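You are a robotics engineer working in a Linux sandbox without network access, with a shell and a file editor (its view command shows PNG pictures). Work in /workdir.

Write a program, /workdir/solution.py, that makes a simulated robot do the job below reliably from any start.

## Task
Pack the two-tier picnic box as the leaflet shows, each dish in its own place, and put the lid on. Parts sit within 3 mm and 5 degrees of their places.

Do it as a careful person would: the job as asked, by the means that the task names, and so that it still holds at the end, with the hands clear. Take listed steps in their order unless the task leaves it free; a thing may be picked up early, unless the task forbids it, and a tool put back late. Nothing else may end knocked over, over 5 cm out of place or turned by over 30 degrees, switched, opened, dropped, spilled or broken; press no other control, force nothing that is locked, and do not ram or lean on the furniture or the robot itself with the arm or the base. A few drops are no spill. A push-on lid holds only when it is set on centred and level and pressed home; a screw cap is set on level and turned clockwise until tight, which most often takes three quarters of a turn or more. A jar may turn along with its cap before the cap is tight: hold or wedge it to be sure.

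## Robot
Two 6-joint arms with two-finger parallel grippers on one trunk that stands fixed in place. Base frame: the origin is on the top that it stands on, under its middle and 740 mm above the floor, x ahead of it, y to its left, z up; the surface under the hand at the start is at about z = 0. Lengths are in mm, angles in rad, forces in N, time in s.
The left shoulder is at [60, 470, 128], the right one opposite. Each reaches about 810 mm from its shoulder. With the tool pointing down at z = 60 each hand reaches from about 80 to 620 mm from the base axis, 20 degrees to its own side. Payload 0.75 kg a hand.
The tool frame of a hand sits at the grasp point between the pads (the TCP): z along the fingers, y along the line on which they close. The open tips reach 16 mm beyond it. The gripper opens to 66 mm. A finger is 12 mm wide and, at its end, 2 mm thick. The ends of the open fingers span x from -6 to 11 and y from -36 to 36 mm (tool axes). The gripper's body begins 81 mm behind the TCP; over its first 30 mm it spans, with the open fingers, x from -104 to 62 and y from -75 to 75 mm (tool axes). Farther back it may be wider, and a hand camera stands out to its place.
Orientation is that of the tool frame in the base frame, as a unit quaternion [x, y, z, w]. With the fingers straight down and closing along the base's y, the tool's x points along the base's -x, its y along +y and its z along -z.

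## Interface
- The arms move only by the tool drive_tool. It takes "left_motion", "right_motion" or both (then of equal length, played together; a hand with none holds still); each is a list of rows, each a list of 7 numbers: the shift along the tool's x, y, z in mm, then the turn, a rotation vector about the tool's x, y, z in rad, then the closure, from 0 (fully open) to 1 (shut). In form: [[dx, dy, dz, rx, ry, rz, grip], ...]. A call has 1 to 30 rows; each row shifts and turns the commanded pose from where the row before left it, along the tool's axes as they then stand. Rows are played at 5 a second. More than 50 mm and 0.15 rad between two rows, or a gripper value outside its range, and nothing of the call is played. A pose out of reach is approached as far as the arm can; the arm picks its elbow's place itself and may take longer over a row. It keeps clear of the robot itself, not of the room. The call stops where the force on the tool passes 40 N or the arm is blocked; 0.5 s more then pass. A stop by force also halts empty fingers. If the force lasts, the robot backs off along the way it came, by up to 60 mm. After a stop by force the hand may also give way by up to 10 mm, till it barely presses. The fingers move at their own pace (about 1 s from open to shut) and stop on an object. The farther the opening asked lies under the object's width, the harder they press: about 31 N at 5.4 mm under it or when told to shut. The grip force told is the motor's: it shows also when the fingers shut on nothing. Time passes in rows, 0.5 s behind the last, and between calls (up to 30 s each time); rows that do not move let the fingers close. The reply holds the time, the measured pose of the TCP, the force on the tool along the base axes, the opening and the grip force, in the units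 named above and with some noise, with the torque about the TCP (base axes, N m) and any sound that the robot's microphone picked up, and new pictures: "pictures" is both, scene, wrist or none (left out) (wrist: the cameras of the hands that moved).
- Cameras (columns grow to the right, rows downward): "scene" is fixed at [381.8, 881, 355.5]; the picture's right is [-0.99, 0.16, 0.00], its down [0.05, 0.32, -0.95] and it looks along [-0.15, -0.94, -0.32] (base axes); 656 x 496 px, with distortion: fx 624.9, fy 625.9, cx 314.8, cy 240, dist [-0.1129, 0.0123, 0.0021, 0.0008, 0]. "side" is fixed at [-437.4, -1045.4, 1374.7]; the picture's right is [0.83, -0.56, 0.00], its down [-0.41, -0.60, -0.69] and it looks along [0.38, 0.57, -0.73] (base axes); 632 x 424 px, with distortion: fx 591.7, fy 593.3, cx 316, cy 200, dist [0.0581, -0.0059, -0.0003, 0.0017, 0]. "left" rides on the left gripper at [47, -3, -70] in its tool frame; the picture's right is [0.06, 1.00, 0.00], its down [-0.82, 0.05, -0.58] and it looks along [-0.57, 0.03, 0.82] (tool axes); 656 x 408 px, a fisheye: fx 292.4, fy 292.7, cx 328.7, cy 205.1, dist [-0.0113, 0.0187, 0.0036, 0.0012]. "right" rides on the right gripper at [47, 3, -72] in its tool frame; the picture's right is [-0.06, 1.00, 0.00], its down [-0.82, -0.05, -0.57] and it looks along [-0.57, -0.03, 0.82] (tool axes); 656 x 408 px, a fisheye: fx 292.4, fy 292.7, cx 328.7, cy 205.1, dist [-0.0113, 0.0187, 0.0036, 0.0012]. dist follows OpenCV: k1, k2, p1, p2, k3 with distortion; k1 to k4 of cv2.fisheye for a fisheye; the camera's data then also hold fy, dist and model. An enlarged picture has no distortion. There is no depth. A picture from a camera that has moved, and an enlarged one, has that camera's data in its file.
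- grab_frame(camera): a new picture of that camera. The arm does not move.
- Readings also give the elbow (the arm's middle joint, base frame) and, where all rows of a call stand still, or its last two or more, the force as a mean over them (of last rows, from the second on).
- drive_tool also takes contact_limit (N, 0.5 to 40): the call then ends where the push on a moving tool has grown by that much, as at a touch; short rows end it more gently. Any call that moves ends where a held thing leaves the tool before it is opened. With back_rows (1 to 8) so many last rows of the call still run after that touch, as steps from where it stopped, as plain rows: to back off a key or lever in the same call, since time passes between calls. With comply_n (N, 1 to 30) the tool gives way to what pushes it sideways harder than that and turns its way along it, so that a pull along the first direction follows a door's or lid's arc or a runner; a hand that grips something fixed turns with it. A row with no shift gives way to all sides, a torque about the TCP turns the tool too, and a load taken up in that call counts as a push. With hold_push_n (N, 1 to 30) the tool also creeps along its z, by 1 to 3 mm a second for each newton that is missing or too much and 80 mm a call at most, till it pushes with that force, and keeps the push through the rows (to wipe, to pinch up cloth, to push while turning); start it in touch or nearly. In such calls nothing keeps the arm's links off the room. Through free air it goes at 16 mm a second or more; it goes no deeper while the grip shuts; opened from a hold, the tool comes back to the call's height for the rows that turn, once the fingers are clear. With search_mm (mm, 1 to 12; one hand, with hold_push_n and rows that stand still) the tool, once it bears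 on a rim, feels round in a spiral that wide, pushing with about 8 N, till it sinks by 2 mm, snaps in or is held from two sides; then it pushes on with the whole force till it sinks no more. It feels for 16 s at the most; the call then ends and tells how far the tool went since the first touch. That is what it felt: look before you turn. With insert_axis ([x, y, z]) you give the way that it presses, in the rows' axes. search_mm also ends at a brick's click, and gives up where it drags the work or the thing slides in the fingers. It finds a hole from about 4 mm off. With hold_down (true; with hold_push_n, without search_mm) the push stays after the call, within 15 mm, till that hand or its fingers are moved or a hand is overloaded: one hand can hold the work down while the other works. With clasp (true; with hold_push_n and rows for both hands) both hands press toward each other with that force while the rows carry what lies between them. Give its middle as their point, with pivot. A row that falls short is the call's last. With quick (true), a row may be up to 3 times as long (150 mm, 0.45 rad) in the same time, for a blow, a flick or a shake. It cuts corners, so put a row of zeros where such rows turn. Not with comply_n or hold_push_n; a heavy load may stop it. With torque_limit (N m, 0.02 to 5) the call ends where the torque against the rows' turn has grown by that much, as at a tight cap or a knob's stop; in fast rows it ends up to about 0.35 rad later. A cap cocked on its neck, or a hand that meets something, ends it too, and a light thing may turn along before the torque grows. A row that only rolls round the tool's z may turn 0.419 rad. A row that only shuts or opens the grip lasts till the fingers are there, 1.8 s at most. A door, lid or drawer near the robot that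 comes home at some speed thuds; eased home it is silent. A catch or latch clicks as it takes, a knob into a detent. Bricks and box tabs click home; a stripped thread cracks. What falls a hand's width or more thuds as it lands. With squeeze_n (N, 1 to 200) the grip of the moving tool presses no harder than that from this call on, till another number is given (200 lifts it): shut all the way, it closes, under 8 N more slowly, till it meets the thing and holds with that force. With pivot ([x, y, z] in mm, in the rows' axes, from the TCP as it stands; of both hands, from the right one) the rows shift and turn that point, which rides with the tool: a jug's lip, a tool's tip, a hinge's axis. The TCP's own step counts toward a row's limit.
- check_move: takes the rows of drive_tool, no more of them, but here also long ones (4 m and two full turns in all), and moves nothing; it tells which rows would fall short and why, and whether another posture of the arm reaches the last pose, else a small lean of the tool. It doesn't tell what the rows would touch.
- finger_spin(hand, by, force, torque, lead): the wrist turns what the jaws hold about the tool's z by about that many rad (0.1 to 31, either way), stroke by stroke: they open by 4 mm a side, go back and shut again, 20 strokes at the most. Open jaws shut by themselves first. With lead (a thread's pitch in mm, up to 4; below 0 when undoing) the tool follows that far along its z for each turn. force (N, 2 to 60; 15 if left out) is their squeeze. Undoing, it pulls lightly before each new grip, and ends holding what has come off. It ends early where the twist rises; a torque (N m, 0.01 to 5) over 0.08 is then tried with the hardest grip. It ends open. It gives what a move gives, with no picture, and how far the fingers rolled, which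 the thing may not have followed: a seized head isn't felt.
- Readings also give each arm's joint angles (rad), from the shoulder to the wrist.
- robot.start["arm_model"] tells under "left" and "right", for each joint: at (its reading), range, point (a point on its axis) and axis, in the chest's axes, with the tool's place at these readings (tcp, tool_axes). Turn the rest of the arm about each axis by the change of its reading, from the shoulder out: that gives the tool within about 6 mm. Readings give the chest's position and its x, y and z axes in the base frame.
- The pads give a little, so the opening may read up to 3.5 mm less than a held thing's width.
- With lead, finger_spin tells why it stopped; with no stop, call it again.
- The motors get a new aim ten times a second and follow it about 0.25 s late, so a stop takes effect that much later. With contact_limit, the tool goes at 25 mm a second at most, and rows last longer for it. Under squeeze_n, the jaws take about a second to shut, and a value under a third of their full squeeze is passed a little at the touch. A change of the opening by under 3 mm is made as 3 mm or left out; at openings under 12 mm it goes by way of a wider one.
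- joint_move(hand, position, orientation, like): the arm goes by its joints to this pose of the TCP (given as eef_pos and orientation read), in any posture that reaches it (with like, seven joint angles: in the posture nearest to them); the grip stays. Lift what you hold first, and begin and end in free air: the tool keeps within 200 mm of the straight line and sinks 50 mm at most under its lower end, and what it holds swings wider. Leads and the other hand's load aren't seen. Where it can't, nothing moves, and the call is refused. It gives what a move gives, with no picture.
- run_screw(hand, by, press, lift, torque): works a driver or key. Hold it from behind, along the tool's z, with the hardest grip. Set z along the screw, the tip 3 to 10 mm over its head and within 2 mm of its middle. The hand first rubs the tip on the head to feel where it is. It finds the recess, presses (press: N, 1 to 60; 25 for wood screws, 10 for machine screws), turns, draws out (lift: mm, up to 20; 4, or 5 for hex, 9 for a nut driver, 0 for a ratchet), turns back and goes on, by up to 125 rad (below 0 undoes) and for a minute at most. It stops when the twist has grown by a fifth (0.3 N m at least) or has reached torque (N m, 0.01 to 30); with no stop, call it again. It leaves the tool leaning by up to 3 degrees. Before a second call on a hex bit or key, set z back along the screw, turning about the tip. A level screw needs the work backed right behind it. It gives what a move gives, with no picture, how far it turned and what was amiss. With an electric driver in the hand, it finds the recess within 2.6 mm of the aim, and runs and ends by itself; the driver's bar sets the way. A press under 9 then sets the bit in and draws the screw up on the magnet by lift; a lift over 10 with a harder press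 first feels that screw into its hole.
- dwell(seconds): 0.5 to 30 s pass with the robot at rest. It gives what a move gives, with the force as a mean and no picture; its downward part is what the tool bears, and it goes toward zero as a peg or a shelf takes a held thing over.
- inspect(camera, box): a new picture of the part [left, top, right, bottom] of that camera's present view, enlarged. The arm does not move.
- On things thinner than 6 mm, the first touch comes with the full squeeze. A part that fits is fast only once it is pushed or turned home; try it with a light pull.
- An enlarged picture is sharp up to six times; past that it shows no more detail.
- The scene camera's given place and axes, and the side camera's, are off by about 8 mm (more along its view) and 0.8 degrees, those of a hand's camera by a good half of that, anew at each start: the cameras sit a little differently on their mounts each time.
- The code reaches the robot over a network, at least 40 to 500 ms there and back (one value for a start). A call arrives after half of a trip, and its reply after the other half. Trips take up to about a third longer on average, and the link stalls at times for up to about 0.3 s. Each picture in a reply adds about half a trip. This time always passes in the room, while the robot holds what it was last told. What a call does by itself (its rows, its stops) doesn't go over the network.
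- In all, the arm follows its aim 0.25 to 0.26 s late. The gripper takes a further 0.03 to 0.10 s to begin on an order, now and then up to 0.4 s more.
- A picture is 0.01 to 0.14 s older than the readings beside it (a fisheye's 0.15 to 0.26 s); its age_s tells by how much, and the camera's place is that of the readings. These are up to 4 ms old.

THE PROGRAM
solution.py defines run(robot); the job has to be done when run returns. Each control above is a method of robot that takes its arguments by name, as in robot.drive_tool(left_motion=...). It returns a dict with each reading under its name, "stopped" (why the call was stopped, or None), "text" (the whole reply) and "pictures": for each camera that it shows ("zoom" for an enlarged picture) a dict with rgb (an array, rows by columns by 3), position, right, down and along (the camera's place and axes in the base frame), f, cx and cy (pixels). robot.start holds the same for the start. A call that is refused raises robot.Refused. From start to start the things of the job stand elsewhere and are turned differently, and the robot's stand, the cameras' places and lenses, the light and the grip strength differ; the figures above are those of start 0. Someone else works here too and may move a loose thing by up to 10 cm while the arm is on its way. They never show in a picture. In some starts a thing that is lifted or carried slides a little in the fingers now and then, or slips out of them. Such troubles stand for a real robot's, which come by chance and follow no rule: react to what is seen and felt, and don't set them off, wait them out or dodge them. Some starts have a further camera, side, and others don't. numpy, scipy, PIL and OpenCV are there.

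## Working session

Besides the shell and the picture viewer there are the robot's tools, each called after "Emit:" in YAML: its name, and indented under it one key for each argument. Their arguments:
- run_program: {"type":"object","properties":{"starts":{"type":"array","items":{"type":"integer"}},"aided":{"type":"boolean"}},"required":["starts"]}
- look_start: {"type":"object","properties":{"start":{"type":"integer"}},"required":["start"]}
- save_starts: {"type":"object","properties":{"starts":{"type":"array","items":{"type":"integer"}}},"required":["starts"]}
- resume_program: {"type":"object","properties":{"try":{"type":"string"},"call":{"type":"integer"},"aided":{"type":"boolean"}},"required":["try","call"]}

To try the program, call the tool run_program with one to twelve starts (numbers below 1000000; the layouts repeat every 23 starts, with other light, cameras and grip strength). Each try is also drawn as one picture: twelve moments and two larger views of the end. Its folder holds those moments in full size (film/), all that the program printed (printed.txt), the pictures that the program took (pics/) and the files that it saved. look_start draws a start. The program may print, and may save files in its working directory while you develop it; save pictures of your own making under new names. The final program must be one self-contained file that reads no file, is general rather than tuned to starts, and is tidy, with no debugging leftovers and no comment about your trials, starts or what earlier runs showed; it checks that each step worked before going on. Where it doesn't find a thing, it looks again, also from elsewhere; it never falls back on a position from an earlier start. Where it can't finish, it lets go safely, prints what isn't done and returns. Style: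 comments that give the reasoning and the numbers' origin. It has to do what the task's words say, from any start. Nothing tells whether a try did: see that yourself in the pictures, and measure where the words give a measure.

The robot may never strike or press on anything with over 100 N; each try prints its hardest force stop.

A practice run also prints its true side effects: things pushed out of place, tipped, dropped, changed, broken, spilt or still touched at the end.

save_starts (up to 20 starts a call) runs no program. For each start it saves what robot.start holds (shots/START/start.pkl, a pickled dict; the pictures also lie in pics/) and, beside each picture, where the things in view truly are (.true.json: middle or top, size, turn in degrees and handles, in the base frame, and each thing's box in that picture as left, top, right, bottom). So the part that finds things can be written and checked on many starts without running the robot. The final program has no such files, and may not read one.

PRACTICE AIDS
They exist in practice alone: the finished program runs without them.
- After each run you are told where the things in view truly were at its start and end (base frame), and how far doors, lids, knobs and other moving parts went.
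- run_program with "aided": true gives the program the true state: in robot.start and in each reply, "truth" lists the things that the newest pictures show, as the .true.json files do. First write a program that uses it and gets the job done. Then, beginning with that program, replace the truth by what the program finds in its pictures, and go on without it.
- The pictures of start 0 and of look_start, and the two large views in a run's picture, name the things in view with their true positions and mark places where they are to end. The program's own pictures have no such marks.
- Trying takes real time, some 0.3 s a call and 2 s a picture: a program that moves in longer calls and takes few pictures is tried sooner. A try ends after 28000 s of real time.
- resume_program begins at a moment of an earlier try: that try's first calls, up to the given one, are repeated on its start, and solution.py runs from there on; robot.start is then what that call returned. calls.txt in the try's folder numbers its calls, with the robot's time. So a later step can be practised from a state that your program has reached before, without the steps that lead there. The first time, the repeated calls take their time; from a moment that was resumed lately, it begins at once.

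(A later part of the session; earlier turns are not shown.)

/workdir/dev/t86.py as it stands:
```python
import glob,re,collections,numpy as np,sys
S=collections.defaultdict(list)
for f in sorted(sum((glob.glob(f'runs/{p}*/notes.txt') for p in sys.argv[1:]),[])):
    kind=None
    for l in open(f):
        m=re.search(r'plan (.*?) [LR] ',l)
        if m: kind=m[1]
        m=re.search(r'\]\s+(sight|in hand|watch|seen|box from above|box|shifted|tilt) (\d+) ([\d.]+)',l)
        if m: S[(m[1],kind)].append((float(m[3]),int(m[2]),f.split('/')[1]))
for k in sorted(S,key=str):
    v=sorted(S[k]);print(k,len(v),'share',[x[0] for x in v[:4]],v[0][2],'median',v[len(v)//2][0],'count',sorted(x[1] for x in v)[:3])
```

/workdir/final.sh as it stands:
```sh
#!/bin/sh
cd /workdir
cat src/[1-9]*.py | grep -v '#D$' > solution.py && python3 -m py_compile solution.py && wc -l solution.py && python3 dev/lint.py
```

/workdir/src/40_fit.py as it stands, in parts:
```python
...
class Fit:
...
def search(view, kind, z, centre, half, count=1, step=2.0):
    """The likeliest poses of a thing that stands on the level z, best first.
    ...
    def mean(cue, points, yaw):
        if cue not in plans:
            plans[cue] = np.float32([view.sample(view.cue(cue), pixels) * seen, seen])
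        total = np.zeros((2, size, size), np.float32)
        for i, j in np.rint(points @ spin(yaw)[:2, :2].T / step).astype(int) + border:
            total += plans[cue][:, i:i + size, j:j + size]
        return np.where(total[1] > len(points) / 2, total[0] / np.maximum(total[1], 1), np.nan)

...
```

Emit:
run_program:
  starts: [112,115,117,119,122,102]
  aided: true

```text
start 112: the program ran to its end; ended at 385 s after 197 calls; force stops 0; side effects: none; picture: runs/055_start112/film.png
truly, at the start (base frame, mm): red tier middle [356.0, -239.0, 29.0], turned -99.0 degrees; black lid middle [92.0, 252.0, 21.0], turned -105.0 degrees; long gold divider middle [163.0, 10.0, 25.0], turned -93.0 degrees; short gold divider middle [203.0, 8.0, 25.0], turned -93.0 degrees; green divider middle [123.0, 13.0, 25.0], turned -93.0 degrees; black bean cup middle [142.0, -161.0, 17.0], turned 67.0 degrees; green bean cup middle [121.0, -250.0, 17.0], turned 79.0 degrees; potato salad cup middle [207.0, -264.0, 17.0], turned 114.0 degrees; carrot salad cup middle [261.0, -411.0, 17.0], turned 88.0 degrees; rice barrel middle [338.0, 214.0, 19.0], turned -74.0 degrees; rice barrel middle [323.0, 287.0, 19.0], turned -81.0 degrees; rice barrel middle [307.0, 360.0, 19.0], turned -76.0 degrees; sushi roll middle [420.0, 209.0, 18.0], turned 102.0 degrees; sushi roll middle [407.0, 272.0, 18.0], turned 172.0 degrees; sushi roll middle [394.0, 335.0, 18.0], turned -118.0 degrees; sushi roll middle [380.0, 397.0, 18.0], turned -48.0 degrees
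truly, at the end (base frame, mm): red tier middle [356.0, -239.0, 29.0], turned -99.0 degrees; black lid middle [92.0, 252.0, 21.0], turned -105.0 degrees; long gold divider middle [340.0, 0.0, 24.0], turned -90.0 degrees; short gold divider middle [339.0, 0.0, 24.0], turned 180.0 degrees; green divider middle [123.0, 13.0, 25.0], turned -93.0 degrees; black bean cup middle [302.0, 48.0, 22.0], turned -1.0 degrees; green bean cup middle [302.0, -48.0, 22.0], turned 40.0 degrees; potato salad cup middle [377.0, 47.0, 22.0], turned 107.0 degrees; carrot salad cup middle [377.0, -48.0, 22.0], turned 74.0 degrees; rice barrel middle [338.0, 214.0, 19.0], turned -74.0 degrees; rice barrel middle [323.0, 287.0, 19.0], turned -81.0 degrees; rice barrel middle [307.0, 360.0, 19.0], turned -76.0 degrees; sushi roll middle [420.0, 209.0, 18.0], turned 102.0 degrees; sushi roll middle [407.0, 272.0, 18.0], turned 172.0 degrees; sushi roll middle [394.0, 335.0, 18.0], turned -118.0 degrees; sushi roll middle [380.0, 397.0, 18.0], turned -48.0 degrees

start 115: the program ran to its end; ended at 389 s after 228 calls; force stops 0; side effects: none; picture: runs/055_start115/film.png
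truly, at the start (base frame, mm): red tier middle [366.0, -277.0, 29.0], turned -76.0 degrees; black lid middle [63.0, 236.0, 21.0], turned -79.0 degrees; long gold divider middle [145.0, -9.0, 25.0], turned -109.0 degrees; short gold divider middle [183.0, -22.0, 25.0], turned -109.0 degrees; green divider middle [107.0, 3.0, 25.0], turned -109.0 degrees; black bean cup middle [200.0, -158.0, 17.0], turned 83.0 degrees; green bean cup middle [166.0, -318.0, 17.0], turned 89.0 degrees; potato salad cup middle [132.0, -237.0, 17.0], turned 77.0 degrees; carrot salad cup middle [220.0, -440.0, 17.0], turned 90.0 degrees; rice barrel middle [317.0, 223.0, 19.0], turned -90.0 degrees; rice barrel middle [321.0, 298.0, 19.0], turned -97.0 degrees; rice barrel middle [326.0, 372.0, 19.0], turned -92.0 degrees; sushi roll middle [394.0, 197.0, 18.0], turned 86.0 degrees; sushi roll middle [398.0, 261.0, 18.0], turned 156.0 degrees; sushi roll middle [402.0, 325.0, 18.0], turned -134.0 degrees; sushi roll middle [406.0, 389.0, 18.0], turned -64.0 degrees
truly, at the end (base frame, mm): red tier middle [366.0, -277.0, 29.0], turned -76.0 degrees; black lid middle [63.0, 236.0, 21.0], turned -79.0 degrees; long gold divider middle [340.0, 0.0, 24.0], turned -90.0 degrees; short gold divider middle [339.0, 0.0, 24.0], turned 180.0 degrees; green divider middle [107.0, 4.0, 25.0], turned -109.0 degrees; black bean cup middle [302.0, 48.0, 22.0], turned 73.0 degrees; green bean cup middle [302.0, -46.0, 22.0], turned 58.0 degrees; potato salad cup middle [377.0, 48.0, 22.0], turned 22.0 degrees; carrot salad cup middle [376.0, -47.0, 22.0], turned 86.0 degrees; rice barrel middle [317.0, 223.0, 19.0], turned -90.0 degrees; rice barrel middle [321.0, 298.0, 19.0], turned -97.0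 degrees; rice barrel middle [326.0, 372.0, 19.0], turned -92.0 degrees; sushi roll middle [394.0, 197.0, 18.0], turned 86.0 degrees; sushi roll middle [398.0, 261.0, 18.0], turned 156.0 degrees; sushi roll middle [402.0, 325.0, 18.0], turned -134.0 degrees; sushi roll middle [406.0, 389.0, 18.0], turned -64.0 degrees
black bean cup: it is not where it was

start 117: the program ran to its end; ended at 353 s after 216 calls; force stops 0; side effects: none; picture: runs/055_start117/film.png
truly, at the start (base frame, mm): red tier middle [380.0, -249.0, 29.0], turned -79.0 degrees; black lid middle [148.0, 251.0, 21.0], turned -102.0 degrees; long gold divider middle [136.0, 12.0, 25.0], turned -115.0 degrees; short gold divider middle [172.0, -5.0, 25.0], turned -115.0 degrees; green divider middle [100.0, 29.0, 25.0], turned -115.0 degrees; black bean cup middle [208.0, -119.0, 17.0], turned 97.0 degrees; green bean cup middle [225.0, -323.0, 17.0], turned 94.0 degrees; potato salad cup middle [126.0, -198.0, 17.0], turned 102.0 degrees; carrot salad cup middle [78.0, -321.0, 17.0], turned 73.0 degrees; rice barrel middle [353.0, 231.0, 19.0], turned -86.0 degrees; rice barrel middle [353.0, 306.0, 19.0], turned -93.0 degrees; rice barrel middle [353.0, 381.0, 19.0], turned -88.0 degrees; sushi roll middle [432.0, 210.0, 18.0], turned 90.0 degrees; sushi roll middle [432.0, 274.0, 18.0], turned 160.0 degrees; sushi roll middle [432.0, 338.0, 18.0], turned -130.0 degrees; sushi roll middle [432.0, 402.0, 18.0], turned -60.0 degrees
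truly, at the end (base frame, mm): red tier middle [380.0, -249.0, 29.0], turned -79.0 degrees; black lid middle [148.0, 251.0, 21.0], turned -102.0 degrees; long gold divider middle [339.0, 0.0, 24.0], turned -90.0 degrees; short gold divider middle [339.0, 0.0, 24.0], turned 180.0 degrees; green divider middle [101.0, 29.0, 25.0], turned -116.0 degrees; black bean cup middle [302.0, 48.0, 22.0], turned 44.0 degrees; green bean cup middle [302.0, -48.0, 22.0], turned 79.0 degrees; potato salad cup middle [378.0, 47.0, 22.0], turned 50.0 degrees; carrot salad cup middle [377.0, -48.0, 22.0], turned -3.0 degrees; rice barrel middle [353.0, 231.0, 19.0], turned -86.0 degrees; rice barrel middle [353.0, 306.0, 19.0], turned -93.0 degrees; rice barrel middle [353.0, 381.0, 19.0], turned -88.0 degrees; sushi roll middle [432.0, 210.0, 18.0], turned 90.0 degrees; sushi roll middle [432.0, 274.0, 18.0], turned 160.0 degrees; sushi roll middle [432.0, 338.0, 18.0], turned -130.0 degrees; sushi roll middle [432.0, 402.0, 18.0], turned -60.0 degrees

start 119: the program ran to its end; ended at 366 s after 214 calls; force stops 0; side effects: none; picture: runs/055_start119/film.png
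truly, at the start (base frame, mm): red tier middle [355.0, -272.0, 29.0], turned -69.0 degrees; black lid middle [146.0, 251.0, 21.0], turned -93.0 degrees; long gold divider middle [161.0, 27.0, 25.0], turned -73.0 degrees; short gold divider middle [199.0, 38.0, 25.0], turned -73.0 degrees; green divider middle [123.0, 15.0, 25.0], turned -73.0 degrees; black bean cup middle [196.0, -145.0, 17.0], turned 123.0 degrees; green bean cup middle [158.0, -327.0, 17.0], turned 93.0 degrees; potato salad cup middle [98.0, -171.0, 17.0], turned 114.0 degrees; carrot salad cup middle [327.0, -468.0, 17.0], turned 94.0 degrees; rice barrel middle [333.0, 215.0, 19.0], turned -76.0 degrees; rice barrel middle [320.0, 288.0, 19.0], turned -83.0 degrees; rice barrel middle [306.0, 362.0, 19.0], turned -78.0 degrees; sushi roll middle [415.0, 209.0, 18.0], turned 100.0 degrees; sushi roll middle [403.0, 271.0, 18.0], turned 170.0 degrees; sushi roll middle [392.0, 334.0, 18.0], turned -120.0 degrees; sushi roll middle [380.0, 397.0, 18.0], turned -50.0 degrees
truly, at the end (base frame, mm): red tier middle [355.0, -272.0, 29.0], turned -69.0 degrees; black lid middle [146.0, 251.0, 21.0], turned -93.0 degrees; long gold divider middle [340.0, 0.0, 24.0], turned -90.0 degrees; short gold divider middle [340.0, 1.0, 24.0], turned 180.0 degrees; green divider middle [123.0, 15.0, 25.0], turned -74.0 degrees; black bean cup middle [301.0, 48.0, 22.0], turned 62.0 degrees; green bean cup middle [302.0, -47.0, 22.0], turned 63.0 degrees; potato salad cup middle [377.0, 48.0, 22.0], turned 54.0 degrees; carrot salad cup middle [377.0, -47.0, 22.0], turned 93.0 degrees; rice barrel middle [333.0, 215.0, 19.0], turned -76.0 degrees; rice barrel middle [320.0, 288.0, 19.0], turned -83.0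 degrees; rice barrel middle [306.0, 362.0, 19.0], turned -78.0 degrees; sushi roll middle [415.0, 209.0, 18.0], turned 100.0 degrees; sushi roll middle [403.0, 271.0, 18.0], turned 170.0 degrees; sushi roll middle [392.0, 334.0, 18.0], turned -120.0 degrees; sushi roll middle [380.0, 397.0, 18.0], turned -50.0 degrees

start 122: the program ran to its end; ended at 367 s after 228 calls; force stops 0; side effects: none; picture: runs/055_start122/film.png
truly, at the start (base frame, mm): red tier middle [358.0, -255.0, 29.0], turned -93.0 degrees; black lid middle [114.0, 255.0, 21.0], turned -72.0 degrees; long gold divider middle [171.0, 16.0, 25.0], turned -80.0 degrees; short gold divider middle [211.0, 23.0, 25.0], turned -80.0 degrees; green divider middle [132.0, 9.0, 25.0], turned -80.0 degrees; black bean cup middle [207.0, -138.0, 17.0], turned 109.0 degrees; green bean cup middle [110.0, -222.0, 17.0], turned 120.0 degrees; potato salad cup middle [198.0, -287.0, 17.0], turned 77.0 degrees; carrot salad cup middle [192.0, -383.0, 17.0], turned 106.0 degrees; rice barrel middle [323.0, 214.0, 19.0], turned -88.0 degrees; rice barrel middle [325.0, 288.0, 19.0], turned -95.0 degrees; rice barrel middle [327.0, 363.0, 19.0], turned -90.0 degrees; sushi roll middle [401.0, 190.0, 18.0], turned 88.0 degrees; sushi roll middle [403.0, 254.0, 18.0], turned 158.0 degrees; sushi roll middle [405.0, 318.0, 18.0], turned -132.0 degrees; sushi roll middle [407.0, 382.0, 18.0], turned -62.0 degrees
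truly, at the end (base frame, mm): red tier middle [358.0, -255.0, 29.0], turned -93.0 degrees; black lid middle [114.0, 255.0, 21.0], turned -72.0 degrees; long gold divider middle [342.0, -1.0, 24.0], turned -90.0 degrees; short gold divider middle [342.0, -1.0, 24.0], turned -180.0 degrees; green divider middle [132.0, 9.0, 25.0], turned -80.0 degrees; black bean cup middle [303.0, 46.0, 22.0], turned 49.0 degrees; green bean cup middle [305.0, -48.0, 22.0], turned 76.0 degrees; potato salad cup middle [379.0, 46.0, 22.0], turned 55.0 degrees; carrot salad cup middle [378.0, -49.0, 22.0], turned 84.0 degrees; rice barrel middle [323.0, 214.0, 19.0], turned -88.0 degrees; rice barrel middle [325.0, 288.0, 19.0], turned -95.0 degrees; rice barrel middle [327.0, 363.0, 19.0], turned -90.0 degrees; sushi roll middle [401.0, 190.0, 18.0], turned 88.0 degrees; sushi roll middle [403.0, 254.0, 18.0], turned 158.0 degrees; sushi roll middle [405.0, 318.0, 18.0], turned -132.0 degrees; sushi roll middle [407.0, 382.0, 18.0], turned -62.0 degrees

start 102: the program ran to its end; ended at 502 s after 267 calls; force stops 0; side effects: none; picture: runs/055_start102/film.png
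truly, at the start (base frame, mm): red tier middle [351.0, -260.0, 29.0], turned -109.0 degrees; black lid middle [81.0, 236.0, 21.0], turned -88.0 degrees; long gold divider middle [143.0, 11.0, 25.0], turned -77.0 degrees; short gold divider middle [182.0, 20.0, 25.0], turned -77.0 degrees; green divider middle [104.0, 3.0, 25.0], turned -77.0 degrees; black bean cup middle [180.0, -157.0, 17.0], turned 72.0 degrees; green bean cup middle [87.0, -213.0, 17.0], turned 61.0 degrees; potato salad cup middle [192.0, -286.0, 17.0], turned 100.0 degrees; carrot salad cup middle [98.0, -303.0, 17.0], turned 129.0 degrees; rice barrel middle [310.0, 238.0, 19.0], turned -89.0 degrees; rice barrel middle [314.0, 313.0, 19.0], turned -96.0 degrees; rice barrel middle [318.0, 388.0, 19.0], turned -91.0 degrees; sushi roll middle [388.0, 213.0, 18.0], turned 87.0 degrees; sushi roll middle [392.0, 277.0, 18.0], turned 157.0 degrees; sushi roll middle [395.0, 341.0, 18.0], turned -133.0 degrees; sushi roll middle [398.0, 405.0, 18.0], turned -63.0 degrees
truly, at the end (base frame, mm): red tier middle [351.0, -260.0, 29.0], turned -109.0 degrees; black lid middle [81.0, 236.0, 21.0], turned -88.0 degrees; long gold divider middle [340.0, 0.0, 24.0], turned -90.0 degrees; short gold divider middle [339.0, 1.0, 24.0], turned 180.0 degrees; green divider middle [104.0, 2.0, 25.0], turned -77.0 degrees; black bean cup middle [302.0, 48.0, 22.0], turned 12.0 degrees; green bean cup middle [303.0, -46.0, 22.0], turned 9.0 degrees; potato salad cup middle [376.0, 47.0, 22.0], turned 99.0 degrees; carrot salad cup middle [378.0, -47.0, 22.0], turned 61.0 degrees; rice barrel middle [310.0, 238.0, 19.0], turned -89.0 degrees; rice barrel middle [314.0, 313.0, 19.0], turned -96.0 degrees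; rice barrel middle [318.0, 388.0, 19.0], turned -91.0 degrees; sushi roll middle [388.0, 213.0, 18.0], turned 87.0 degrees; sushi roll middle [392.0, 277.0, 18.0], turned 157.0 degrees; sushi roll middle [395.0, 341.0, 18.0], turned -133.0 degrees; sushi roll middle [398.0, 405.0, 18.0], turned -63.0 degrees
green bean cup: the right arm was stopped: stopped in row 4 (right hand): the held thing left the tool; the commanded pose is now the measured one
```

```bash
cd /workdir && python3 dev/t86.py 055 | grep "sight\|seen\|in hand" | cut -c1-150; cat > dev/t93.py <<'E'
import glob,re,collections,numpy as np,sys
np.set_printoptions(precision=2,suppress=True)
for pat in sys.argv[1:]:
    S=collections.defaultdict(list)
    for f in glob.glob(f'runs/{pat}*/notes.txt'):
        kind=None
        for l in open(f):
            m=re.search(r'plan (.*?) [LR] ',l)
            if m: kind=m[1]
            m=re.search(r'result \[(.*?)\]',l)
            if m and 'cup' in kind: S[kind].append(np.array(m[1].split(),float)[:2])
    for k in sorted(S): A=np.array(S[k]);print(pat,k,len(A),A.mean(0),A.std(0))
E
python3 dev/t93.py 051 055
```

```text
('in hand', 'black bean cup') 6 share [0.71, 0.71, 0.73, 0.73] 055_start115 median 0.73 count [34, 34, 35]
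('in hand', 'carrot salad cup') 8 share [0.92, 0.92, 0.92, 0.94] 055_start102 median 0.96 count [44, 44, 44]
('in hand', 'green bean cup') 7 share [0.54, 0.81, 0.81, 0.81] 055_start102 median 0.81 count [26, 39, 39]
('in hand', 'potato salad cup') 6 share [0.79, 0.81, 0.81, 0.83] 055_start112 median 0.83 count [38, 39, 39]
('seen', 'long gold divider') 6 share [0.97, 0.97, 0.97, 0.98] 055_start102 median 0.98 count [149, 151, 153]
('seen', 'short gold divider') 6 share [1.0, 1.0, 1.0, 1.0] 055_start119 median 1.0 count [106, 115, 116]
('sight', 'black bean cup') 18 share [0.75, 0.94, 0.94, 0.96] 055_start112 median 1.0 count [36, 45, 45]
('sight', 'carrot salad cup') 22 share [0.92, 0.96, 0.98, 0.98] 055_start115 median 1.0 count [44, 46, 47]
('sight', 'green bean cup') 19 share [0.94, 0.96, 0.98, 0.98] 055_start115 median 1.0 count [45, 46, 47]
('sight', 'long gold divider') 6 share [0.96, 0.98, 0.98, 0.99] 055_start112 median 0.99 count [81, 82, 84]
('sight', 'potato salad cup') 18 share [0.92, 0.98, 0.98, 1.0] 055_start112 median 1.0 count [44, 47, 47]
('sight', 'short gold divider') 6 share [1.0, 1.0, 1.0, 1.0] 055_start112 median 1.0 count [72, 72, 72]
051 black bean cup 12 [-0.11  0.23] [0.8  0.56]
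051 carrot salad cup 10 [-0.05 -0.48] [0.59 0.81]
051 green bean cup 13 [-0.1   0.03] [0.77 0.65]
051 potato salad cup 12 [-0.27  0.37] [0.88 1.07]
055 black bean cup 6 [ 0.05 -0.15] [0.26 0.3 ]
055 carrot salad cup 8 [ 0.43 -0.74] [0.38 0.72]
055 green bean cup 6 [-0.3   0.28] [0.54 0.2 ]
055 potato salad cup 6 [0.15 0.15] [0.27 0.62]
```

```bash
cd /workdir && ./final.sh; grep -c '#D\|truth\|open(' solution.py; awk 'length>120' solution.py | wc -l; cp solution.py keep/solution_056.py; rm -rf keep/src_056; cp -r src keep/src_056; md5sum solution.py
```

```text
2029 solution.py
used once: []
attrs never read: set()
0
0
befe658bdf143042640ccadcbabe48f7  solution.py
```

Emit:
run_program:
  starts: [124,125,126,127,128,129,130,131,132,133,134,138]

```text
start 124: the program ran to its end; ended at 1110 s after 583 calls; force stops 0; side effects: none; picture: runs/056_start124/film.png
truly, at the start (base frame, mm): red tier middle [385.0, -223.0, 29.0], turned -89.0 degrees; black lid middle [121.0, 227.0, 21.0], turned -90.0 degrees; long gold divider middle [167.0, 12.0, 25.0], turned -91.0 degrees; short gold divider middle [207.0, 12.0, 25.0], turned -91.0 degrees; green divider middle [127.0, 13.0, 25.0], turned -91.0 degrees; black bean cup middle [256.0, -153.0, 17.0], turned 89.0 degrees; green bean cup middle [101.0, -247.0, 17.0], turned 68.0 degrees; potato salad cup middle [208.0, -276.0, 17.0], turned 119.0 degrees; carrot salad cup middle [90.0, -331.0, 17.0], turned 86.0 degrees; rice barrel middle [333.0, 237.0, 19.0], turned -75.0 degrees; rice barrel middle [319.0, 311.0, 19.0], turned -82.0 degrees; rice barrel middle [304.0, 385.0, 19.0], turned -77.0 degrees; sushi roll middle [415.0, 232.0, 18.0], turned 101.0 degrees; sushi roll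 middle [402.0, 295.0, 18.0], turned 171.0 degrees; sushi roll middle [390.0, 358.0, 18.0], turned -119.0 degrees; sushi roll middle [377.0, 421.0, 18.0], turned -49.0 degrees
truly, at the end (base frame, mm): red tier middle [340.0, 1.0, 75.0], turned -90.0 degrees; black lid middle [340.0, 0.0, 119.0], turned -90.0 degrees; long gold divider middle [340.0, 0.0, 24.0], turned -90.0 degrees; short gold divider middle [340.0, 0.0, 24.0], turned -180.0 degrees; green divider middle [340.0, 1.0, 76.0], turned -90.0 degrees; black bean cup middle [303.0, 48.0, 22.0], turned 66.0 degrees; green bean cup middle [301.0, -46.0, 22.0], turned 19.0 degrees; potato salad cup middle [378.0, 49.0, 22.0], turned 97.0 degrees; carrot salad cup middle [379.0, -47.0, 22.0], turned 18.0 degrees; rice barrel middle [302.0, -58.0, 72.0], turned -90.0 degrees; rice barrel middle [301.0, 1.0, 72.0], turned -90.0 degrees; rice barrel middle [301.0, 58.0, 72.0], turned -90.0 degrees; sushi roll middle [377.0, -65.0, 71.0], turned -160.0 degrees; sushi roll middle [376.0, -22.0, 71.0], turned 171.0 degrees; sushi roll middle [376.0, 23.0, 71.0], turned -126.0 degrees; sushi roll middle [377.0, 68.0, 71.0], turned -132.0 degrees
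The box is packed and its lid is on.

start 125: the program ran to its end; ended at 1129 s after 597 calls; force stops 0; side effects: none; picture: runs/056_start125/film.png
truly, at the start (base frame, mm): red tier middle [351.0, -260.0, 29.0], turned -109.0 degrees; black lid middle [81.0, 236.0, 21.0], turned -88.0 degrees; long gold divider middle [143.0, 11.0, 25.0], turned -77.0 degrees; short gold divider middle [182.0, 20.0, 25.0], turned -77.0 degrees; green divider middle [104.0, 3.0, 25.0], turned -77.0 degrees; black bean cup middle [180.0, -157.0, 17.0], turned 72.0 degrees; green bean cup middle [87.0, -213.0, 17.0], turned 61.0 degrees; potato salad cup middle [192.0, -286.0, 17.0], turned 100.0 degrees; carrot salad cup middle [98.0, -303.0, 17.0], turned 129.0 degrees; rice barrel middle [310.0, 238.0, 19.0], turned -89.0 degrees; rice barrel middle [314.0, 313.0, 19.0], turned -96.0 degrees; rice barrel middle [318.0, 388.0, 19.0], turned -91.0 degrees; sushi roll middle [388.0, 213.0, 18.0], turned 87.0 degrees; sushi roll middle [392.0, 277.0, 18.0], turned 157.0 degrees; sushi roll middle [395.0, 341.0, 18.0], turned -133.0 degrees; sushi roll middle [398.0, 405.0, 18.0], turned -63.0 degrees
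truly, at the end (base frame, mm): red tier middle [340.0, 1.0, 75.0], turned -90.0 degrees; black lid middle [341.0, 0.0, 120.0], turned -90.0 degrees; long gold divider middle [340.0, 1.0, 24.0], turned -90.0 degrees; short gold divider middle [339.0, 1.0, 24.0], turned 180.0 degrees; green divider middle [340.0, 1.0, 76.0], turned -90.0 degrees; black bean cup middle [301.0, 49.0, 22.0], turned 12.0 degrees; green bean cup middle [301.0, -47.0, 22.0], turned 8.0 degrees; potato salad cup middle [376.0, 49.0, 22.0], turned 106.0 degrees; carrot salad cup middle [376.0, -47.0, 22.0], turned 123.0 degrees; rice barrel middle [302.0, -56.0, 72.0], turned -91.0 degrees; rice barrel middle [302.0, 0.0, 72.0], turned -91.0 degrees; rice barrel middle [302.0, 58.0, 72.0], turned -90.0 degrees; sushi roll middle [377.0, -67.0, 71.0], turned -161.0 degrees; sushi roll middle [378.0, -21.0, 71.0], turned 171.0 degrees; sushi roll middle [377.0, 23.0, 71.0], turned -171.0 degrees; steel rice tray middle [351.0, 311.0, 6.0], turned -93.0 degrees
carrot salad cup: it is not where it was
The box is packed and its lid is on.

start 126: the program ran to its end; ended at 1228 s after 652 calls; force stops 0; side effects: none; picture: runs/056_start126/film.png
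truly, at the start (base frame, mm): red tier middle [337.0, -257.0, 29.0], turned -82.0 degrees; black lid middle [113.0, 223.0, 21.0], turned -80.0 degrees; long gold divider middle [153.0, -13.0, 25.0], turned -88.0 degrees; short gold divider middle [193.0, -12.0, 25.0], turned -88.0 degrees; green divider middle [113.0, -14.0, 25.0], turned -88.0 degrees; black bean cup middle [199.0, -158.0, 17.0], turned 82.0 degrees; green bean cup middle [152.0, -314.0, 17.0], turned 93.0 degrees; potato salad cup middle [118.0, -228.0, 17.0], turned 85.0 degrees; carrot salad cup middle [307.0, -412.0, 17.0], turned 105.0 degrees; rice barrel middle [308.0, 225.0, 19.0], turned -91.0 degrees; rice barrel middle [315.0, 299.0, 19.0], turned -98.0 degrees; rice barrel middle [322.0, 374.0, 19.0], turned -93.0 degrees; sushi roll middle [385.0, 196.0, 18.0], turned 85.0 degrees; sushi roll middle [391.0, 260.0, 18.0], turned 155.0 degrees; sushi roll middle [397.0, 324.0, 18.0], turned -135.0 degrees; sushi roll middle [403.0, 388.0, 18.0], turned -65.0 degrees
truly, at the end (base frame, mm): red tier middle [340.0, 0.0, 75.0], turned -90.0 degrees; black lid middle [340.0, 1.0, 119.0], turned -90.0 degrees; long gold divider middle [339.0, 1.0, 24.0], turned -90.0 degrees; short gold divider middle [339.0, 1.0, 24.0], turned 180.0 degrees; green divider middle [340.0, 1.0, 76.0], turned -90.0 degrees; black bean cup middle [302.0, 48.0, 22.0], turned 65.0 degrees; green bean cup middle [302.0, -46.0, 22.0], turned 63.0 degrees; potato salad cup middle [377.0, 48.0, 22.0], turned 41.0 degrees; carrot salad cup middle [377.0, -47.0, 22.0], turned 22.0 degrees; rice barrel middle [303.0, -58.0, 72.0], turned -90.0 degrees; rice barrel middle [302.0, 1.0, 72.0], turned -90.0 degrees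; rice barrel middle [302.0, 58.0, 72.0], turned -90.0 degrees; sushi roll middle [379.0, -66.0, 71.0], turned -153.0 degrees; sushi roll middle [379.0, -22.0, 71.0], turned 170.0 degrees; sushi roll middle [377.0, 23.0, 71.0], turned -173.0 degrees; sushi roll middle [377.0, 67.0, 71.0], turned -140.0 degrees
The box is packed and its lid is on.

start 127: the program ran to its end; ended at 970 s after 551 calls; force stops 0; side effects: none; picture: runs/056_start127/film.png
truly, at the start (base frame, mm): red tier middle [381.0, -266.0, 29.0], turned -98.0 degrees; black lid middle [121.0, 240.0, 21.0], turned -84.0 degrees; long gold divider middle [162.0, 20.0, 25.0], turned -93.0 degrees; short gold divider middle [202.0, 17.0, 25.0], turned -93.0 degrees; green divider middle [122.0, 22.0, 25.0], turned -93.0 degrees; black bean cup middle [140.0, -164.0, 17.0], turned 67.0 degrees; green bean cup middle [117.0, -330.0, 17.0], turned 59.0 degrees; potato salad cup middle [236.0, -186.0, 17.0], turned 114.0 degrees; carrot salad cup middle [202.0, -367.0, 17.0], turned 72.0 degrees; rice barrel middle [300.0, 238.0, 19.0], turned -95.0 degrees; rice barrel middle [312.0, 312.0, 19.0], turned -102.0 degrees; rice barrel middle [323.0, 386.0, 19.0], turned -97.0 degrees; sushi roll middle [375.0, 205.0, 18.0], turned 81.0 degrees; sushi roll middle [385.0, 268.0, 18.0], turned 151.0 degrees; sushi roll middle [395.0, 332.0, 18.0], turned -139.0 degrees; sushi roll middle [405.0, 395.0, 18.0], turned -69.0 degrees
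truly, at the end (base frame, mm): red tier middle [339.0, 1.0, 75.0], turned -90.0 degrees; black lid middle [339.0, 1.0, 119.0], turned -90.0 degrees; long gold divider middle [339.0, 0.0, 24.0], turned -90.0 degrees; short gold divider middle [339.0, 1.0, 24.0], turned 180.0 degrees; green divider middle [339.0, 1.0, 76.0], turned -90.0 degrees; black bean cup middle [301.0, 47.0, 22.0], turned -2.0 degrees; green bean cup middle [303.0, -47.0, 22.0], turned -1.0 degrees; potato salad cup middle [377.0, 48.0, 22.0], turned 77.0 degrees; carrot salad cup middle [376.0, -47.0, 22.0], turned 43.0 degrees; rice barrel middle [301.0, -56.0, 72.0], turned -90.0 degrees; rice barrel middle [301.0, 1.0, 72.0], turned -88.0 degrees; rice barrel middle [300.0, 58.0, 72.0], turned -90.0 degrees; sushi roll middle [376.0, -66.0, 71.0], turned -159.0 degrees; sushi roll middle [377.0, -22.0, 71.0], turned 130.0 degrees; sushi roll middle [377.0, 23.0, 71.0], turned -168.0 degrees; sushi roll middle [376.0, 67.0, 71.0], turned -144.0 degrees
The box is packed and its lid is on.

start 128: the program ran to its end; ended at 1025 s after 619 calls; force stops 0; side effects: none; picture: runs/056_start128/film.png
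truly, at the start (base frame, mm): red tier middle [354.0, -263.0, 29.0], turned -104.0 degrees; black lid middle [139.0, 250.0, 21.0], turned -96.0 degrees; long gold divider middle [152.0, 9.0, 25.0], turned -70.0 degrees; short gold divider middle [189.0, 22.0, 25.0], turned -70.0 degrees; green divider middle [114.0, -4.0, 25.0], turned -70.0 degrees; black bean cup middle [200.0, -150.0, 17.0], turned 69.0 degrees; green bean cup middle [105.0, -221.0, 17.0], turned 81.0 degrees; potato salad cup middle [185.0, -255.0, 17.0], turned 65.0 degrees; carrot salad cup middle [136.0, -351.0, 17.0], turned 109.0 degrees; rice barrel middle [295.0, 188.0, 19.0], turned -87.0 degrees; rice barrel middle [295.0, 263.0, 19.0], turned -94.0 degrees; rice barrel middle [296.0, 338.0, 19.0], turned -89.0 degrees; sushi roll middle [373.0, 166.0, 18.0], turned 89.0 degrees; sushi roll middle [374.0, 230.0, 18.0], turned 159.0 degrees; sushi roll middle [375.0, 294.0, 18.0], turned -131.0 degrees; sushi roll middle [375.0, 358.0, 18.0], turned -61.0 degrees
truly, at the end (base frame, mm): red tier middle [340.0, 1.0, 75.0], turned -90.0 degrees; black lid middle [340.0, 1.0, 120.0], turned -90.0 degrees; long gold divider middle [340.0, 1.0, 24.0], turned -90.0 degrees; short gold divider middle [340.0, 1.0, 24.0], turned 180.0 degrees; green divider middle [341.0, 2.0, 76.0], turned -90.0 degrees; black bean cup middle [302.0, 48.0, 22.0], turned 9.0 degrees; green bean cup middle [303.0, -47.0, 22.0], turned 29.0 degrees; potato salad cup middle [378.0, 48.0, 22.0], turned 28.0 degrees; carrot salad cup middle [376.0, -47.0, 22.0], turned 58.0 degrees; rice barrel middle [302.0, -56.0, 72.0], turned -90.0 degrees; rice barrel middle [301.0, 1.0, 72.0], turned -91.0 degrees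; rice barrel middle [303.0, 58.0, 72.0], turned -90.0 degrees; sushi roll middle [378.0, -64.0, 71.0], turned -171.0 degrees; sushi roll middle [378.0, -22.0, 71.0], turned 174.0 degrees; sushi roll middle [379.0, 23.0, 71.0], turned -130.0 degrees; sushi roll middle [378.0, 68.0, 71.0], turned -128.0 degrees
rice barrel: the left arm was stopped: stopped in row 6 (left hand): the held thing left the tool; the commanded pose is now the measured one
sushi roll: the fingers did not close on it
The box is packed and its lid is on.

start 129: the program ran to its end; ended at 938 s after 577 calls; force stops 0; side effects: none; picture: runs/056_start129/film.png
truly, at the start (base frame, mm): red tier middle [357.0, -244.0, 29.0], turned -88.0 degrees; black lid middle [169.0, 258.0, 21.0], turned -89.0 degrees; long gold divider middle [127.0, 6.0, 25.0], turned -99.0 degrees; short gold divider middle [166.0, 0.0, 25.0], turned -99.0 degrees; green divider middle [87.0, 12.0, 25.0], turned -99.0 degrees; black bean cup middle [125.0, -139.0, 17.0], turned 61.0 degrees; green bean cup middle [93.0, -308.0, 17.0], turned 112.0 degrees; potato salad cup middle [211.0, -276.0, 17.0], turned 89.0 degrees; carrot salad cup middle [219.0, -363.0, 17.0], turned 99.0 degrees; rice barrel middle [333.0, 217.0, 19.0], turned -83.0 degrees; rice barrel middle [329.0, 292.0, 19.0], turned -90.0 degrees; rice barrel middle [325.0, 367.0, 19.0], turned -85.0 degrees; sushi roll middle [413.0, 200.0, 18.0], turned 93.0 degrees; sushi roll middle [410.0, 264.0, 18.0], turned 163.0 degrees; sushi roll middle [406.0, 328.0, 18.0], turned -127.0 degrees; sushi roll middle [403.0, 392.0, 18.0], turned -57.0 degrees
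truly, at the end (base frame, mm): red tier middle [340.0, -1.0, 75.0], turned -90.0 degrees; black lid middle [340.0, -1.0, 119.0], turned -90.0 degrees; long gold divider middle [339.0, -1.0, 24.0], turned -90.0 degrees; short gold divider middle [340.0, 0.0, 24.0], turned -180.0 degrees; green divider middle [340.0, -2.0, 76.0], turned -90.0 degrees; black bean cup middle [302.0, 47.0, 22.0], turned -11.0 degrees; green bean cup middle [303.0, -48.0, 22.0], turned 67.0 degrees; potato salad cup middle [377.0, 47.0, 22.0], turned 66.0 degrees; carrot salad cup middle [376.0, -48.0, 22.0], turned 77.0 degrees; rice barrel middle [303.0, -59.0, 72.0], turned -90.0 degrees; rice barrel middle [302.0, -1.0, 72.0], turned -90.0 degrees; rice barrel middle [303.0, 57.0, 72.0], turned -90.0 degrees; sushi roll middle [377.0, -68.0, 71.0], turned -155.0 degrees; sushi roll middle [378.0, -23.0, 71.0], turned 170.0 degrees; sushi roll middle [378.0, 21.0, 71.0], turned -134.0 degrees; sushi roll middle [377.0, 66.0, 71.0], turned -132.0 degrees
The box is packed and its lid is on.

start 130: the program ran to its end; ended at 1112 s after 533 calls; force stops 0; side effects: none; picture: runs/056_start130/film.png
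truly, at the start (base frame, mm): red tier middle [350.0, -242.0, 29.0], turned -94.0 degrees; black lid middle [97.0, 243.0, 21.0], turned -74.0 degrees; long gold divider middle [184.0, -3.0, 25.0], turned -84.0 degrees; short gold divider middle [223.0, 1.0, 25.0], turned -84.0 degrees; green divider middle [144.0, -7.0, 25.0], turned -84.0 degrees; black bean cup middle [147.0, -163.0, 17.0], turned 121.0 degrees; green bean cup middle [129.0, -253.0, 17.0], turned 97.0 degrees; potato salad cup middle [213.0, -289.0, 17.0], turned 70.0 degrees; carrot salad cup middle [263.0, -460.0, 17.0], turned 53.0 degrees; rice barrel middle [333.0, 244.0, 19.0], turned -91.0 degrees; rice barrel middle [339.0, 319.0, 19.0], turned -98.0 degrees; rice barrel middle [345.0, 394.0, 19.0], turned -93.0 degrees; sushi roll middle [410.0, 217.0, 18.0], turned 85.0 degrees; sushi roll middle [415.0, 281.0, 18.0], turned 155.0 degrees; sushi roll middle [421.0, 344.0, 18.0], turned -135.0 degrees; sushi roll middle [426.0, 408.0, 18.0], turned -65.0 degrees
truly, at the end (base frame, mm): red tier middle [341.0, 0.0, 75.0], turned -90.0 degrees; black lid middle [342.0, 0.0, 120.0], turned -90.0 degrees; long gold divider middle [340.0, 0.0, 24.0], turned -90.0 degrees; short gold divider middle [341.0, 1.0, 24.0], turned 180.0 degrees; green divider middle [341.0, 1.0, 76.0], turned -90.0 degrees; black bean cup middle [301.0, 47.0, 22.0], turned 53.0 degrees; green bean cup middle [303.0, -47.0, 22.0], turned 51.0 degrees; potato salad cup middle [378.0, 48.0, 22.0], turned 78.0 degrees; carrot salad cup middle [377.0, -47.0, 22.0], turned 75.0 degrees; rice barrel middle [304.0, -58.0, 72.0], turned -90.0 degrees; rice barrel middle [303.0, 0.0, 72.0], turned -90.0 degrees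; rice barrel middle [303.0, 58.0, 72.0], turned -90.0 degrees; sushi roll middle [377.0, -66.0, 71.0], turned -163.0 degrees; sushi roll middle [378.0, -21.0, 71.0], turned 124.0 degrees; sushi roll middle [379.0, 23.0, 71.0], turned -173.0 degrees; sushi roll middle [378.0, 67.0, 71.0], turned -148.0 degrees
carrot salad cup: it is not where it was
The box is packed and its lid is on.

start 131: the program ran to its end; ended at 1282 s after 764 calls; force stops 0; side effects: none; picture: runs/056_start131/film.png
truly, at the start (base frame, mm): red tier middle [348.0, -270.0, 29.0], turned -99.0 degrees; black lid middle [143.0, 249.0, 21.0], turned -67.0 degrees; long gold divider middle [176.0, -2.0, 25.0], turned -82.0 degrees; short gold divider middle [215.0, 4.0, 25.0], turned -82.0 degrees; green divider middle [136.0, -8.0, 25.0], turned -82.0 degrees; black bean cup middle [142.0, -156.0, 17.0], turned 73.0 degrees; green bean cup middle [168.0, -318.0, 17.0], turned 117.0 degrees; potato salad cup middle [200.0, -242.0, 17.0], turned 90.0 degrees; carrot salad cup middle [299.0, -440.0, 17.0], turned 78.0 degrees; rice barrel middle [338.0, 240.0, 19.0], turned -84.0 degrees; rice barrel middle [336.0, 315.0, 19.0], turned -91.0 degrees; rice barrel middle [333.0, 390.0, 19.0], turned -86.0 degrees; sushi roll middle [418.0, 222.0, 18.0], turned 92.0 degrees; sushi roll middle [416.0, 286.0, 18.0], turned 162.0 degrees; sushi roll middle [414.0, 349.0, 18.0], turned -128.0 degrees; sushi roll middle [412.0, 413.0, 18.0], turned -58.0 degrees
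truly, at the end (base frame, mm): red tier middle [341.0, -1.0, 75.0], turned -90.0 degrees; black lid middle [341.0, -1.0, 119.0], turned -90.0 degrees; long gold divider middle [341.0, 0.0, 24.0], turned -90.0 degrees; short gold divider middle [341.0, 0.0, 24.0], turned 180.0 degrees; green divider middle [341.0, 0.0, 76.0], turned -90.0 degrees; black bean cup middle [303.0, 48.0, 22.0], turned 5.0 degrees; green bean cup middle [304.0, -48.0, 22.0], turned 95.0 degrees; potato salad cup middle [378.0, 48.0, 22.0], turned 54.0 degrees; carrot salad cup middle [376.0, -48.0, 22.0], turned 71.0 degrees; rice barrel middle [303.0, -58.0, 72.0], turned 90.0 degrees; rice barrel middle [303.0, 0.0, 72.0], turned -91.0 degrees; rice barrel middle [303.0, 58.0, 72.0], turned -90.0 degrees; sushi roll middle [378.0, -67.0, 71.0], turned -159.0 degrees; sushi roll middle [378.0, -22.0, 71.0], turned 170.0 degrees; sushi roll middle [380.0, 21.0, 71.0], turned -163.0 degrees; sushi roll middle [378.0, 67.0, 71.0], turned -135.0 degrees
rice barrel: the left arm was stopped: stopped in row 6 (left hand): the held thing left the tool; the commanded pose is now the measured one
The box is packed and its lid is on.

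start 132: the program ran to its end; ended at 1103 s after 548 calls; force stops 0; side effects: none; picture: runs/056_start132/film.png
truly, at the start (base frame, mm): red tier middle [380.0, -281.0, 29.0], turned -99.0 degrees; black lid middle [166.0, 269.0, 21.0], turned -107.0 degrees; long gold divider middle [135.0, -39.0, 25.0], turned -96.0 degrees; short gold divider middle [175.0, -44.0, 25.0], turned -96.0 degrees; green divider middle [95.0, -35.0, 25.0], turned -96.0 degrees; black bean cup middle [200.0, -160.0, 17.0], turned 90.0 degrees; green bean cup middle [193.0, -314.0, 17.0], turned 84.0 degrees; potato salad cup middle [110.0, -191.0, 17.0], turned 93.0 degrees; carrot salad cup middle [237.0, -413.0, 17.0], turned 119.0 degrees; rice barrel middle [340.0, 234.0, 19.0], turned -85.0 degrees; rice barrel middle [339.0, 309.0, 19.0], turned -92.0 degrees; rice barrel middle [337.0, 384.0, 19.0], turned -87.0 degrees; sushi roll middle [420.0, 215.0, 18.0], turned 91.0 degrees; sushi roll middle [419.0, 279.0, 18.0], turned 161.0 degrees; sushi roll middle [417.0, 343.0, 18.0], turned -129.0 degrees; sushi roll middle [416.0, 407.0, 18.0], turned -59.0 degrees
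truly, at the end (base frame, mm): red tier middle [339.0, 0.0, 75.0], turned -90.0 degrees; black lid middle [340.0, 0.0, 119.0], turned -90.0 degrees; long gold divider middle [340.0, 0.0, 24.0], turned -90.0 degrees; short gold divider middle [340.0, 0.0, 24.0], turned 180.0 degrees; green divider middle [340.0, 0.0, 76.0], turned -90.0 degrees; black bean cup middle [302.0, 48.0, 22.0], turned 30.0 degrees; green bean cup middle [302.0, -47.0, 22.0], turned 62.0 degrees; potato salad cup middle [376.0, 48.0, 22.0], turned 33.0 degrees; carrot salad cup middle [376.0, -48.0, 22.0], turned 107.0 degrees; rice barrel middle [302.0, -57.0, 72.0], turned -90.0 degrees; rice barrel middle [301.0, -1.0, 72.0], turned -90.0 degrees; rice barrel middle [301.0, 57.0, 72.0], turned -90.0 degrees; sushi roll middle [377.0, -67.0, 71.0], turned -158.0 degrees; sushi roll middle [377.0, -22.0, 71.0], turned 169.0 degrees; sushi roll middle [376.0, 22.0, 71.0], turned -166.0 degrees; sushi roll middle [377.0, 69.0, 71.0], turned -133.0 degrees
rice barrel: it is not where it was
The box is packed and its lid is on.

start 133: the program ran to its end; ended at 914 s after 556 calls; force stops 0; side effects: none; picture: runs/056_start133/film.png
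truly, at the start (base frame, mm): red tier middle [354.0, -281.0, 29.0], turned -77.0 degrees; black lid middle [120.0, 229.0, 21.0], turned -89.0 degrees; long gold divider middle [170.0, -20.0, 25.0], turned -80.0 degrees; short gold divider middle [209.0, -13.0, 25.0], turned -80.0 degrees; green divider middle [131.0, -27.0, 25.0], turned -80.0 degrees; black bean cup middle [149.0, -169.0, 17.0], turned 85.0 degrees; green bean cup middle [109.0, -259.0, 17.0], turned 123.0 degrees; potato salad cup middle [211.0, -257.0, 17.0], turned 88.0 degrees; carrot salad cup middle [268.0, -469.0, 17.0], turned 112.0 degrees; rice barrel middle [322.0, 222.0, 19.0], turned -92.0 degrees; rice barrel middle [329.0, 297.0, 19.0], turned -99.0 degrees; rice barrel middle [337.0, 372.0, 19.0], turned -94.0 degrees; sushi roll middle [398.0, 194.0, 18.0], turned 84.0 degrees; sushi roll middle [405.0, 257.0, 18.0], turned 154.0 degrees; sushi roll middle [411.0, 321.0, 18.0], turned -136.0 degrees; sushi roll middle [418.0, 385.0, 18.0], turned -66.0 degrees
truly, at the end (base frame, mm): red tier middle [341.0, -1.0, 75.0], turned -90.0 degrees; black lid middle [341.0, 0.0, 119.0], turned -90.0 degrees; long gold divider middle [341.0, 0.0, 24.0], turned -90.0 degrees; short gold divider middle [342.0, 0.0, 24.0], turned 180.0 degrees; green divider middle [341.0, 0.0, 76.0], turned -90.0 degrees; black bean cup middle [304.0, 47.0, 22.0], turned 17.0 degrees; green bean cup middle [304.0, -47.0, 22.0], turned 77.0 degrees; potato salad cup middle [379.0, 48.0, 22.0], turned 65.0 degrees; carrot salad cup middle [378.0, -49.0, 22.0], turned 111.0 degrees; rice barrel middle [303.0, -58.0, 72.0], turned -90.0 degrees; rice barrel middle [304.0, 0.0, 72.0], turned -90.0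 degrees; rice barrel middle [304.0, 57.0, 72.0], turned -91.0 degrees; sushi roll middle [378.0, -67.0, 71.0], turned -158.0 degrees; sushi roll middle [379.0, -22.0, 71.0], turned 131.0 degrees; sushi roll middle [379.0, 21.0, 71.0], turned -175.0 degrees; steel rice tray middle [366.0, 293.0, 6.0], turned -96.0 degrees
carrot salad cup: it is not where it was
The box is packed and its lid is on.

start 134: the program ran to its end; ended at 1007 s after 578 calls; force stops 0; side effects: none; picture: runs/056_start134/film.png
truly, at the start (base frame, mm): red tier middle [338.0, -237.0, 29.0], turned -97.0 degrees; black lid middle [157.0, 231.0, 21.0], turned -95.0 degrees; long gold divider middle [150.0, -18.0, 25.0], turned -109.0 degrees; short gold divider middle [188.0, -31.0, 25.0], turned -109.0 degrees; green divider middle [112.0, -5.0, 25.0], turned -109.0 degrees; black bean cup middle [191.0, -161.0, 17.0], turned 96.0 degrees; green bean cup middle [188.0, -316.0, 17.0], turned 104.0 degrees; potato salad cup middle [107.0, -159.0, 17.0], turned 80.0 degrees; carrot salad cup middle [194.0, -446.0, 17.0], turned 82.0 degrees; rice barrel middle [318.0, 240.0, 19.0], turned -83.0 degrees; rice barrel middle [314.0, 315.0, 19.0], turned -90.0 degrees; rice barrel middle [309.0, 390.0, 19.0], turned -85.0 degrees; sushi roll middle [398.0, 224.0, 18.0], turned 93.0 degrees; sushi roll middle [395.0, 288.0, 18.0], turned 163.0 degrees; sushi roll middle [391.0, 352.0, 18.0], turned -127.0 degrees; sushi roll middle [387.0, 416.0, 18.0], turned -57.0 degrees
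truly, at the end (base frame, mm): red tier middle [340.0, 0.0, 75.0], turned -90.0 degrees; black lid middle [341.0, 0.0, 119.0], turned -90.0 degrees; long gold divider middle [340.0, 1.0, 24.0], turned -90.0 degrees; short gold divider middle [341.0, 1.0, 24.0], turned 180.0 degrees; green divider middle [340.0, 0.0, 76.0], turned -90.0 degrees; black bean cup middle [301.0, 48.0, 22.0], turned 36.0 degrees; green bean cup middle [303.0, -47.0, 22.0], turned 104.0 degrees; potato salad cup middle [377.0, 48.0, 22.0], turned 26.0 degrees; carrot salad cup middle [377.0, -47.0, 22.0], turned 82.0 degrees; rice barrel middle [301.0, -57.0, 72.0], turned -91.0 degrees; rice barrel middle [302.0, 1.0, 72.0], turned -90.0 degrees; rice barrel middle [303.0, 59.0, 72.0], turned -90.0 degrees; sushi roll middle [377.0, -67.0, 71.0], turned -156.0 degrees; sushi roll middle [379.0, -22.0, 71.0], turned 169.0 degrees; sushi roll middle [378.0, 23.0, 71.0], turned -172.0 degrees; sushi roll middle [378.0, 66.0, 71.0], turned -139.0 degrees
The box is packed and its lid is on.

start 138: the program ran to its end; ended at 1066 s after 668 calls; force stops 0; side effects: none; picture: runs/056_start138/film.png
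truly, at the start (base frame, mm): red tier middle [366.0, -277.0, 29.0], turned -76.0 degrees; black lid middle [63.0, 236.0, 21.0], turned -79.0 degrees; long gold divider middle [145.0, -9.0, 25.0], turned -109.0 degrees; short gold divider middle [183.0, -22.0, 25.0], turned -109.0 degrees; green divider middle [107.0, 4.0, 25.0], turned -109.0 degrees; black bean cup middle [200.0, -158.0, 17.0], turned 83.0 degrees; green bean cup middle [166.0, -318.0, 17.0], turned 89.0 degrees; potato salad cup middle [132.0, -236.0, 17.0], turned 77.0 degrees; carrot salad cup middle [220.0, -440.0, 17.0], turned 90.0 degrees; rice barrel middle [317.0, 223.0, 19.0], turned -90.0 degrees; rice barrel middle [321.0, 298.0, 19.0], turned -97.0 degrees; rice barrel middle [326.0, 373.0, 19.0], turned -92.0 degrees; sushi roll middle [394.0, 197.0, 18.0], turned 86.0 degrees; sushi roll middle [398.0, 261.0, 18.0], turned 156.0 degrees; sushi roll middle [402.0, 325.0, 18.0], turned -134.0 degrees; sushi roll middle [406.0, 389.0, 18.0], turned -64.0 degrees
truly, at the end (base frame, mm): red tier middle [340.0, -1.0, 75.0], turned -91.0 degrees; black lid middle [340.0, -1.0, 119.0], turned -91.0 degrees; long gold divider middle [340.0, 0.0, 24.0], turned -91.0 degrees; short gold divider middle [340.0, -1.0, 24.0], turned 179.0 degrees; green divider middle [339.0, -1.0, 76.0], turned -91.0 degrees; black bean cup middle [302.0, 49.0, 22.0], turned 21.0 degrees; green bean cup middle [302.0, -47.0, 22.0], turned 57.0 degrees; potato salad cup middle [377.0, 47.0, 22.0], turned 22.0 degrees; carrot salad cup middle [376.0, -48.0, 22.0], turned 80.0 degrees; rice barrel middle [302.0, -58.0, 72.0], turned -91.0 degrees; rice barrel middle [301.0, 0.0, 72.0], turned -91.0 degrees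; rice barrel middle [303.0, 59.0, 72.0], turned -90.0 degrees; sushi roll middle [376.0, -68.0, 71.0], turned -166.0 degrees; sushi roll middle [378.0, -23.0, 71.0], turned 169.0 degrees; sushi roll middle [377.0, 22.0, 71.0], turned -173.0 degrees; sushi roll middle [378.0, 65.0, 71.0], turned -135.0 degrees
rice barrel: it is not where it was
The box is packed and its lid is on.
```

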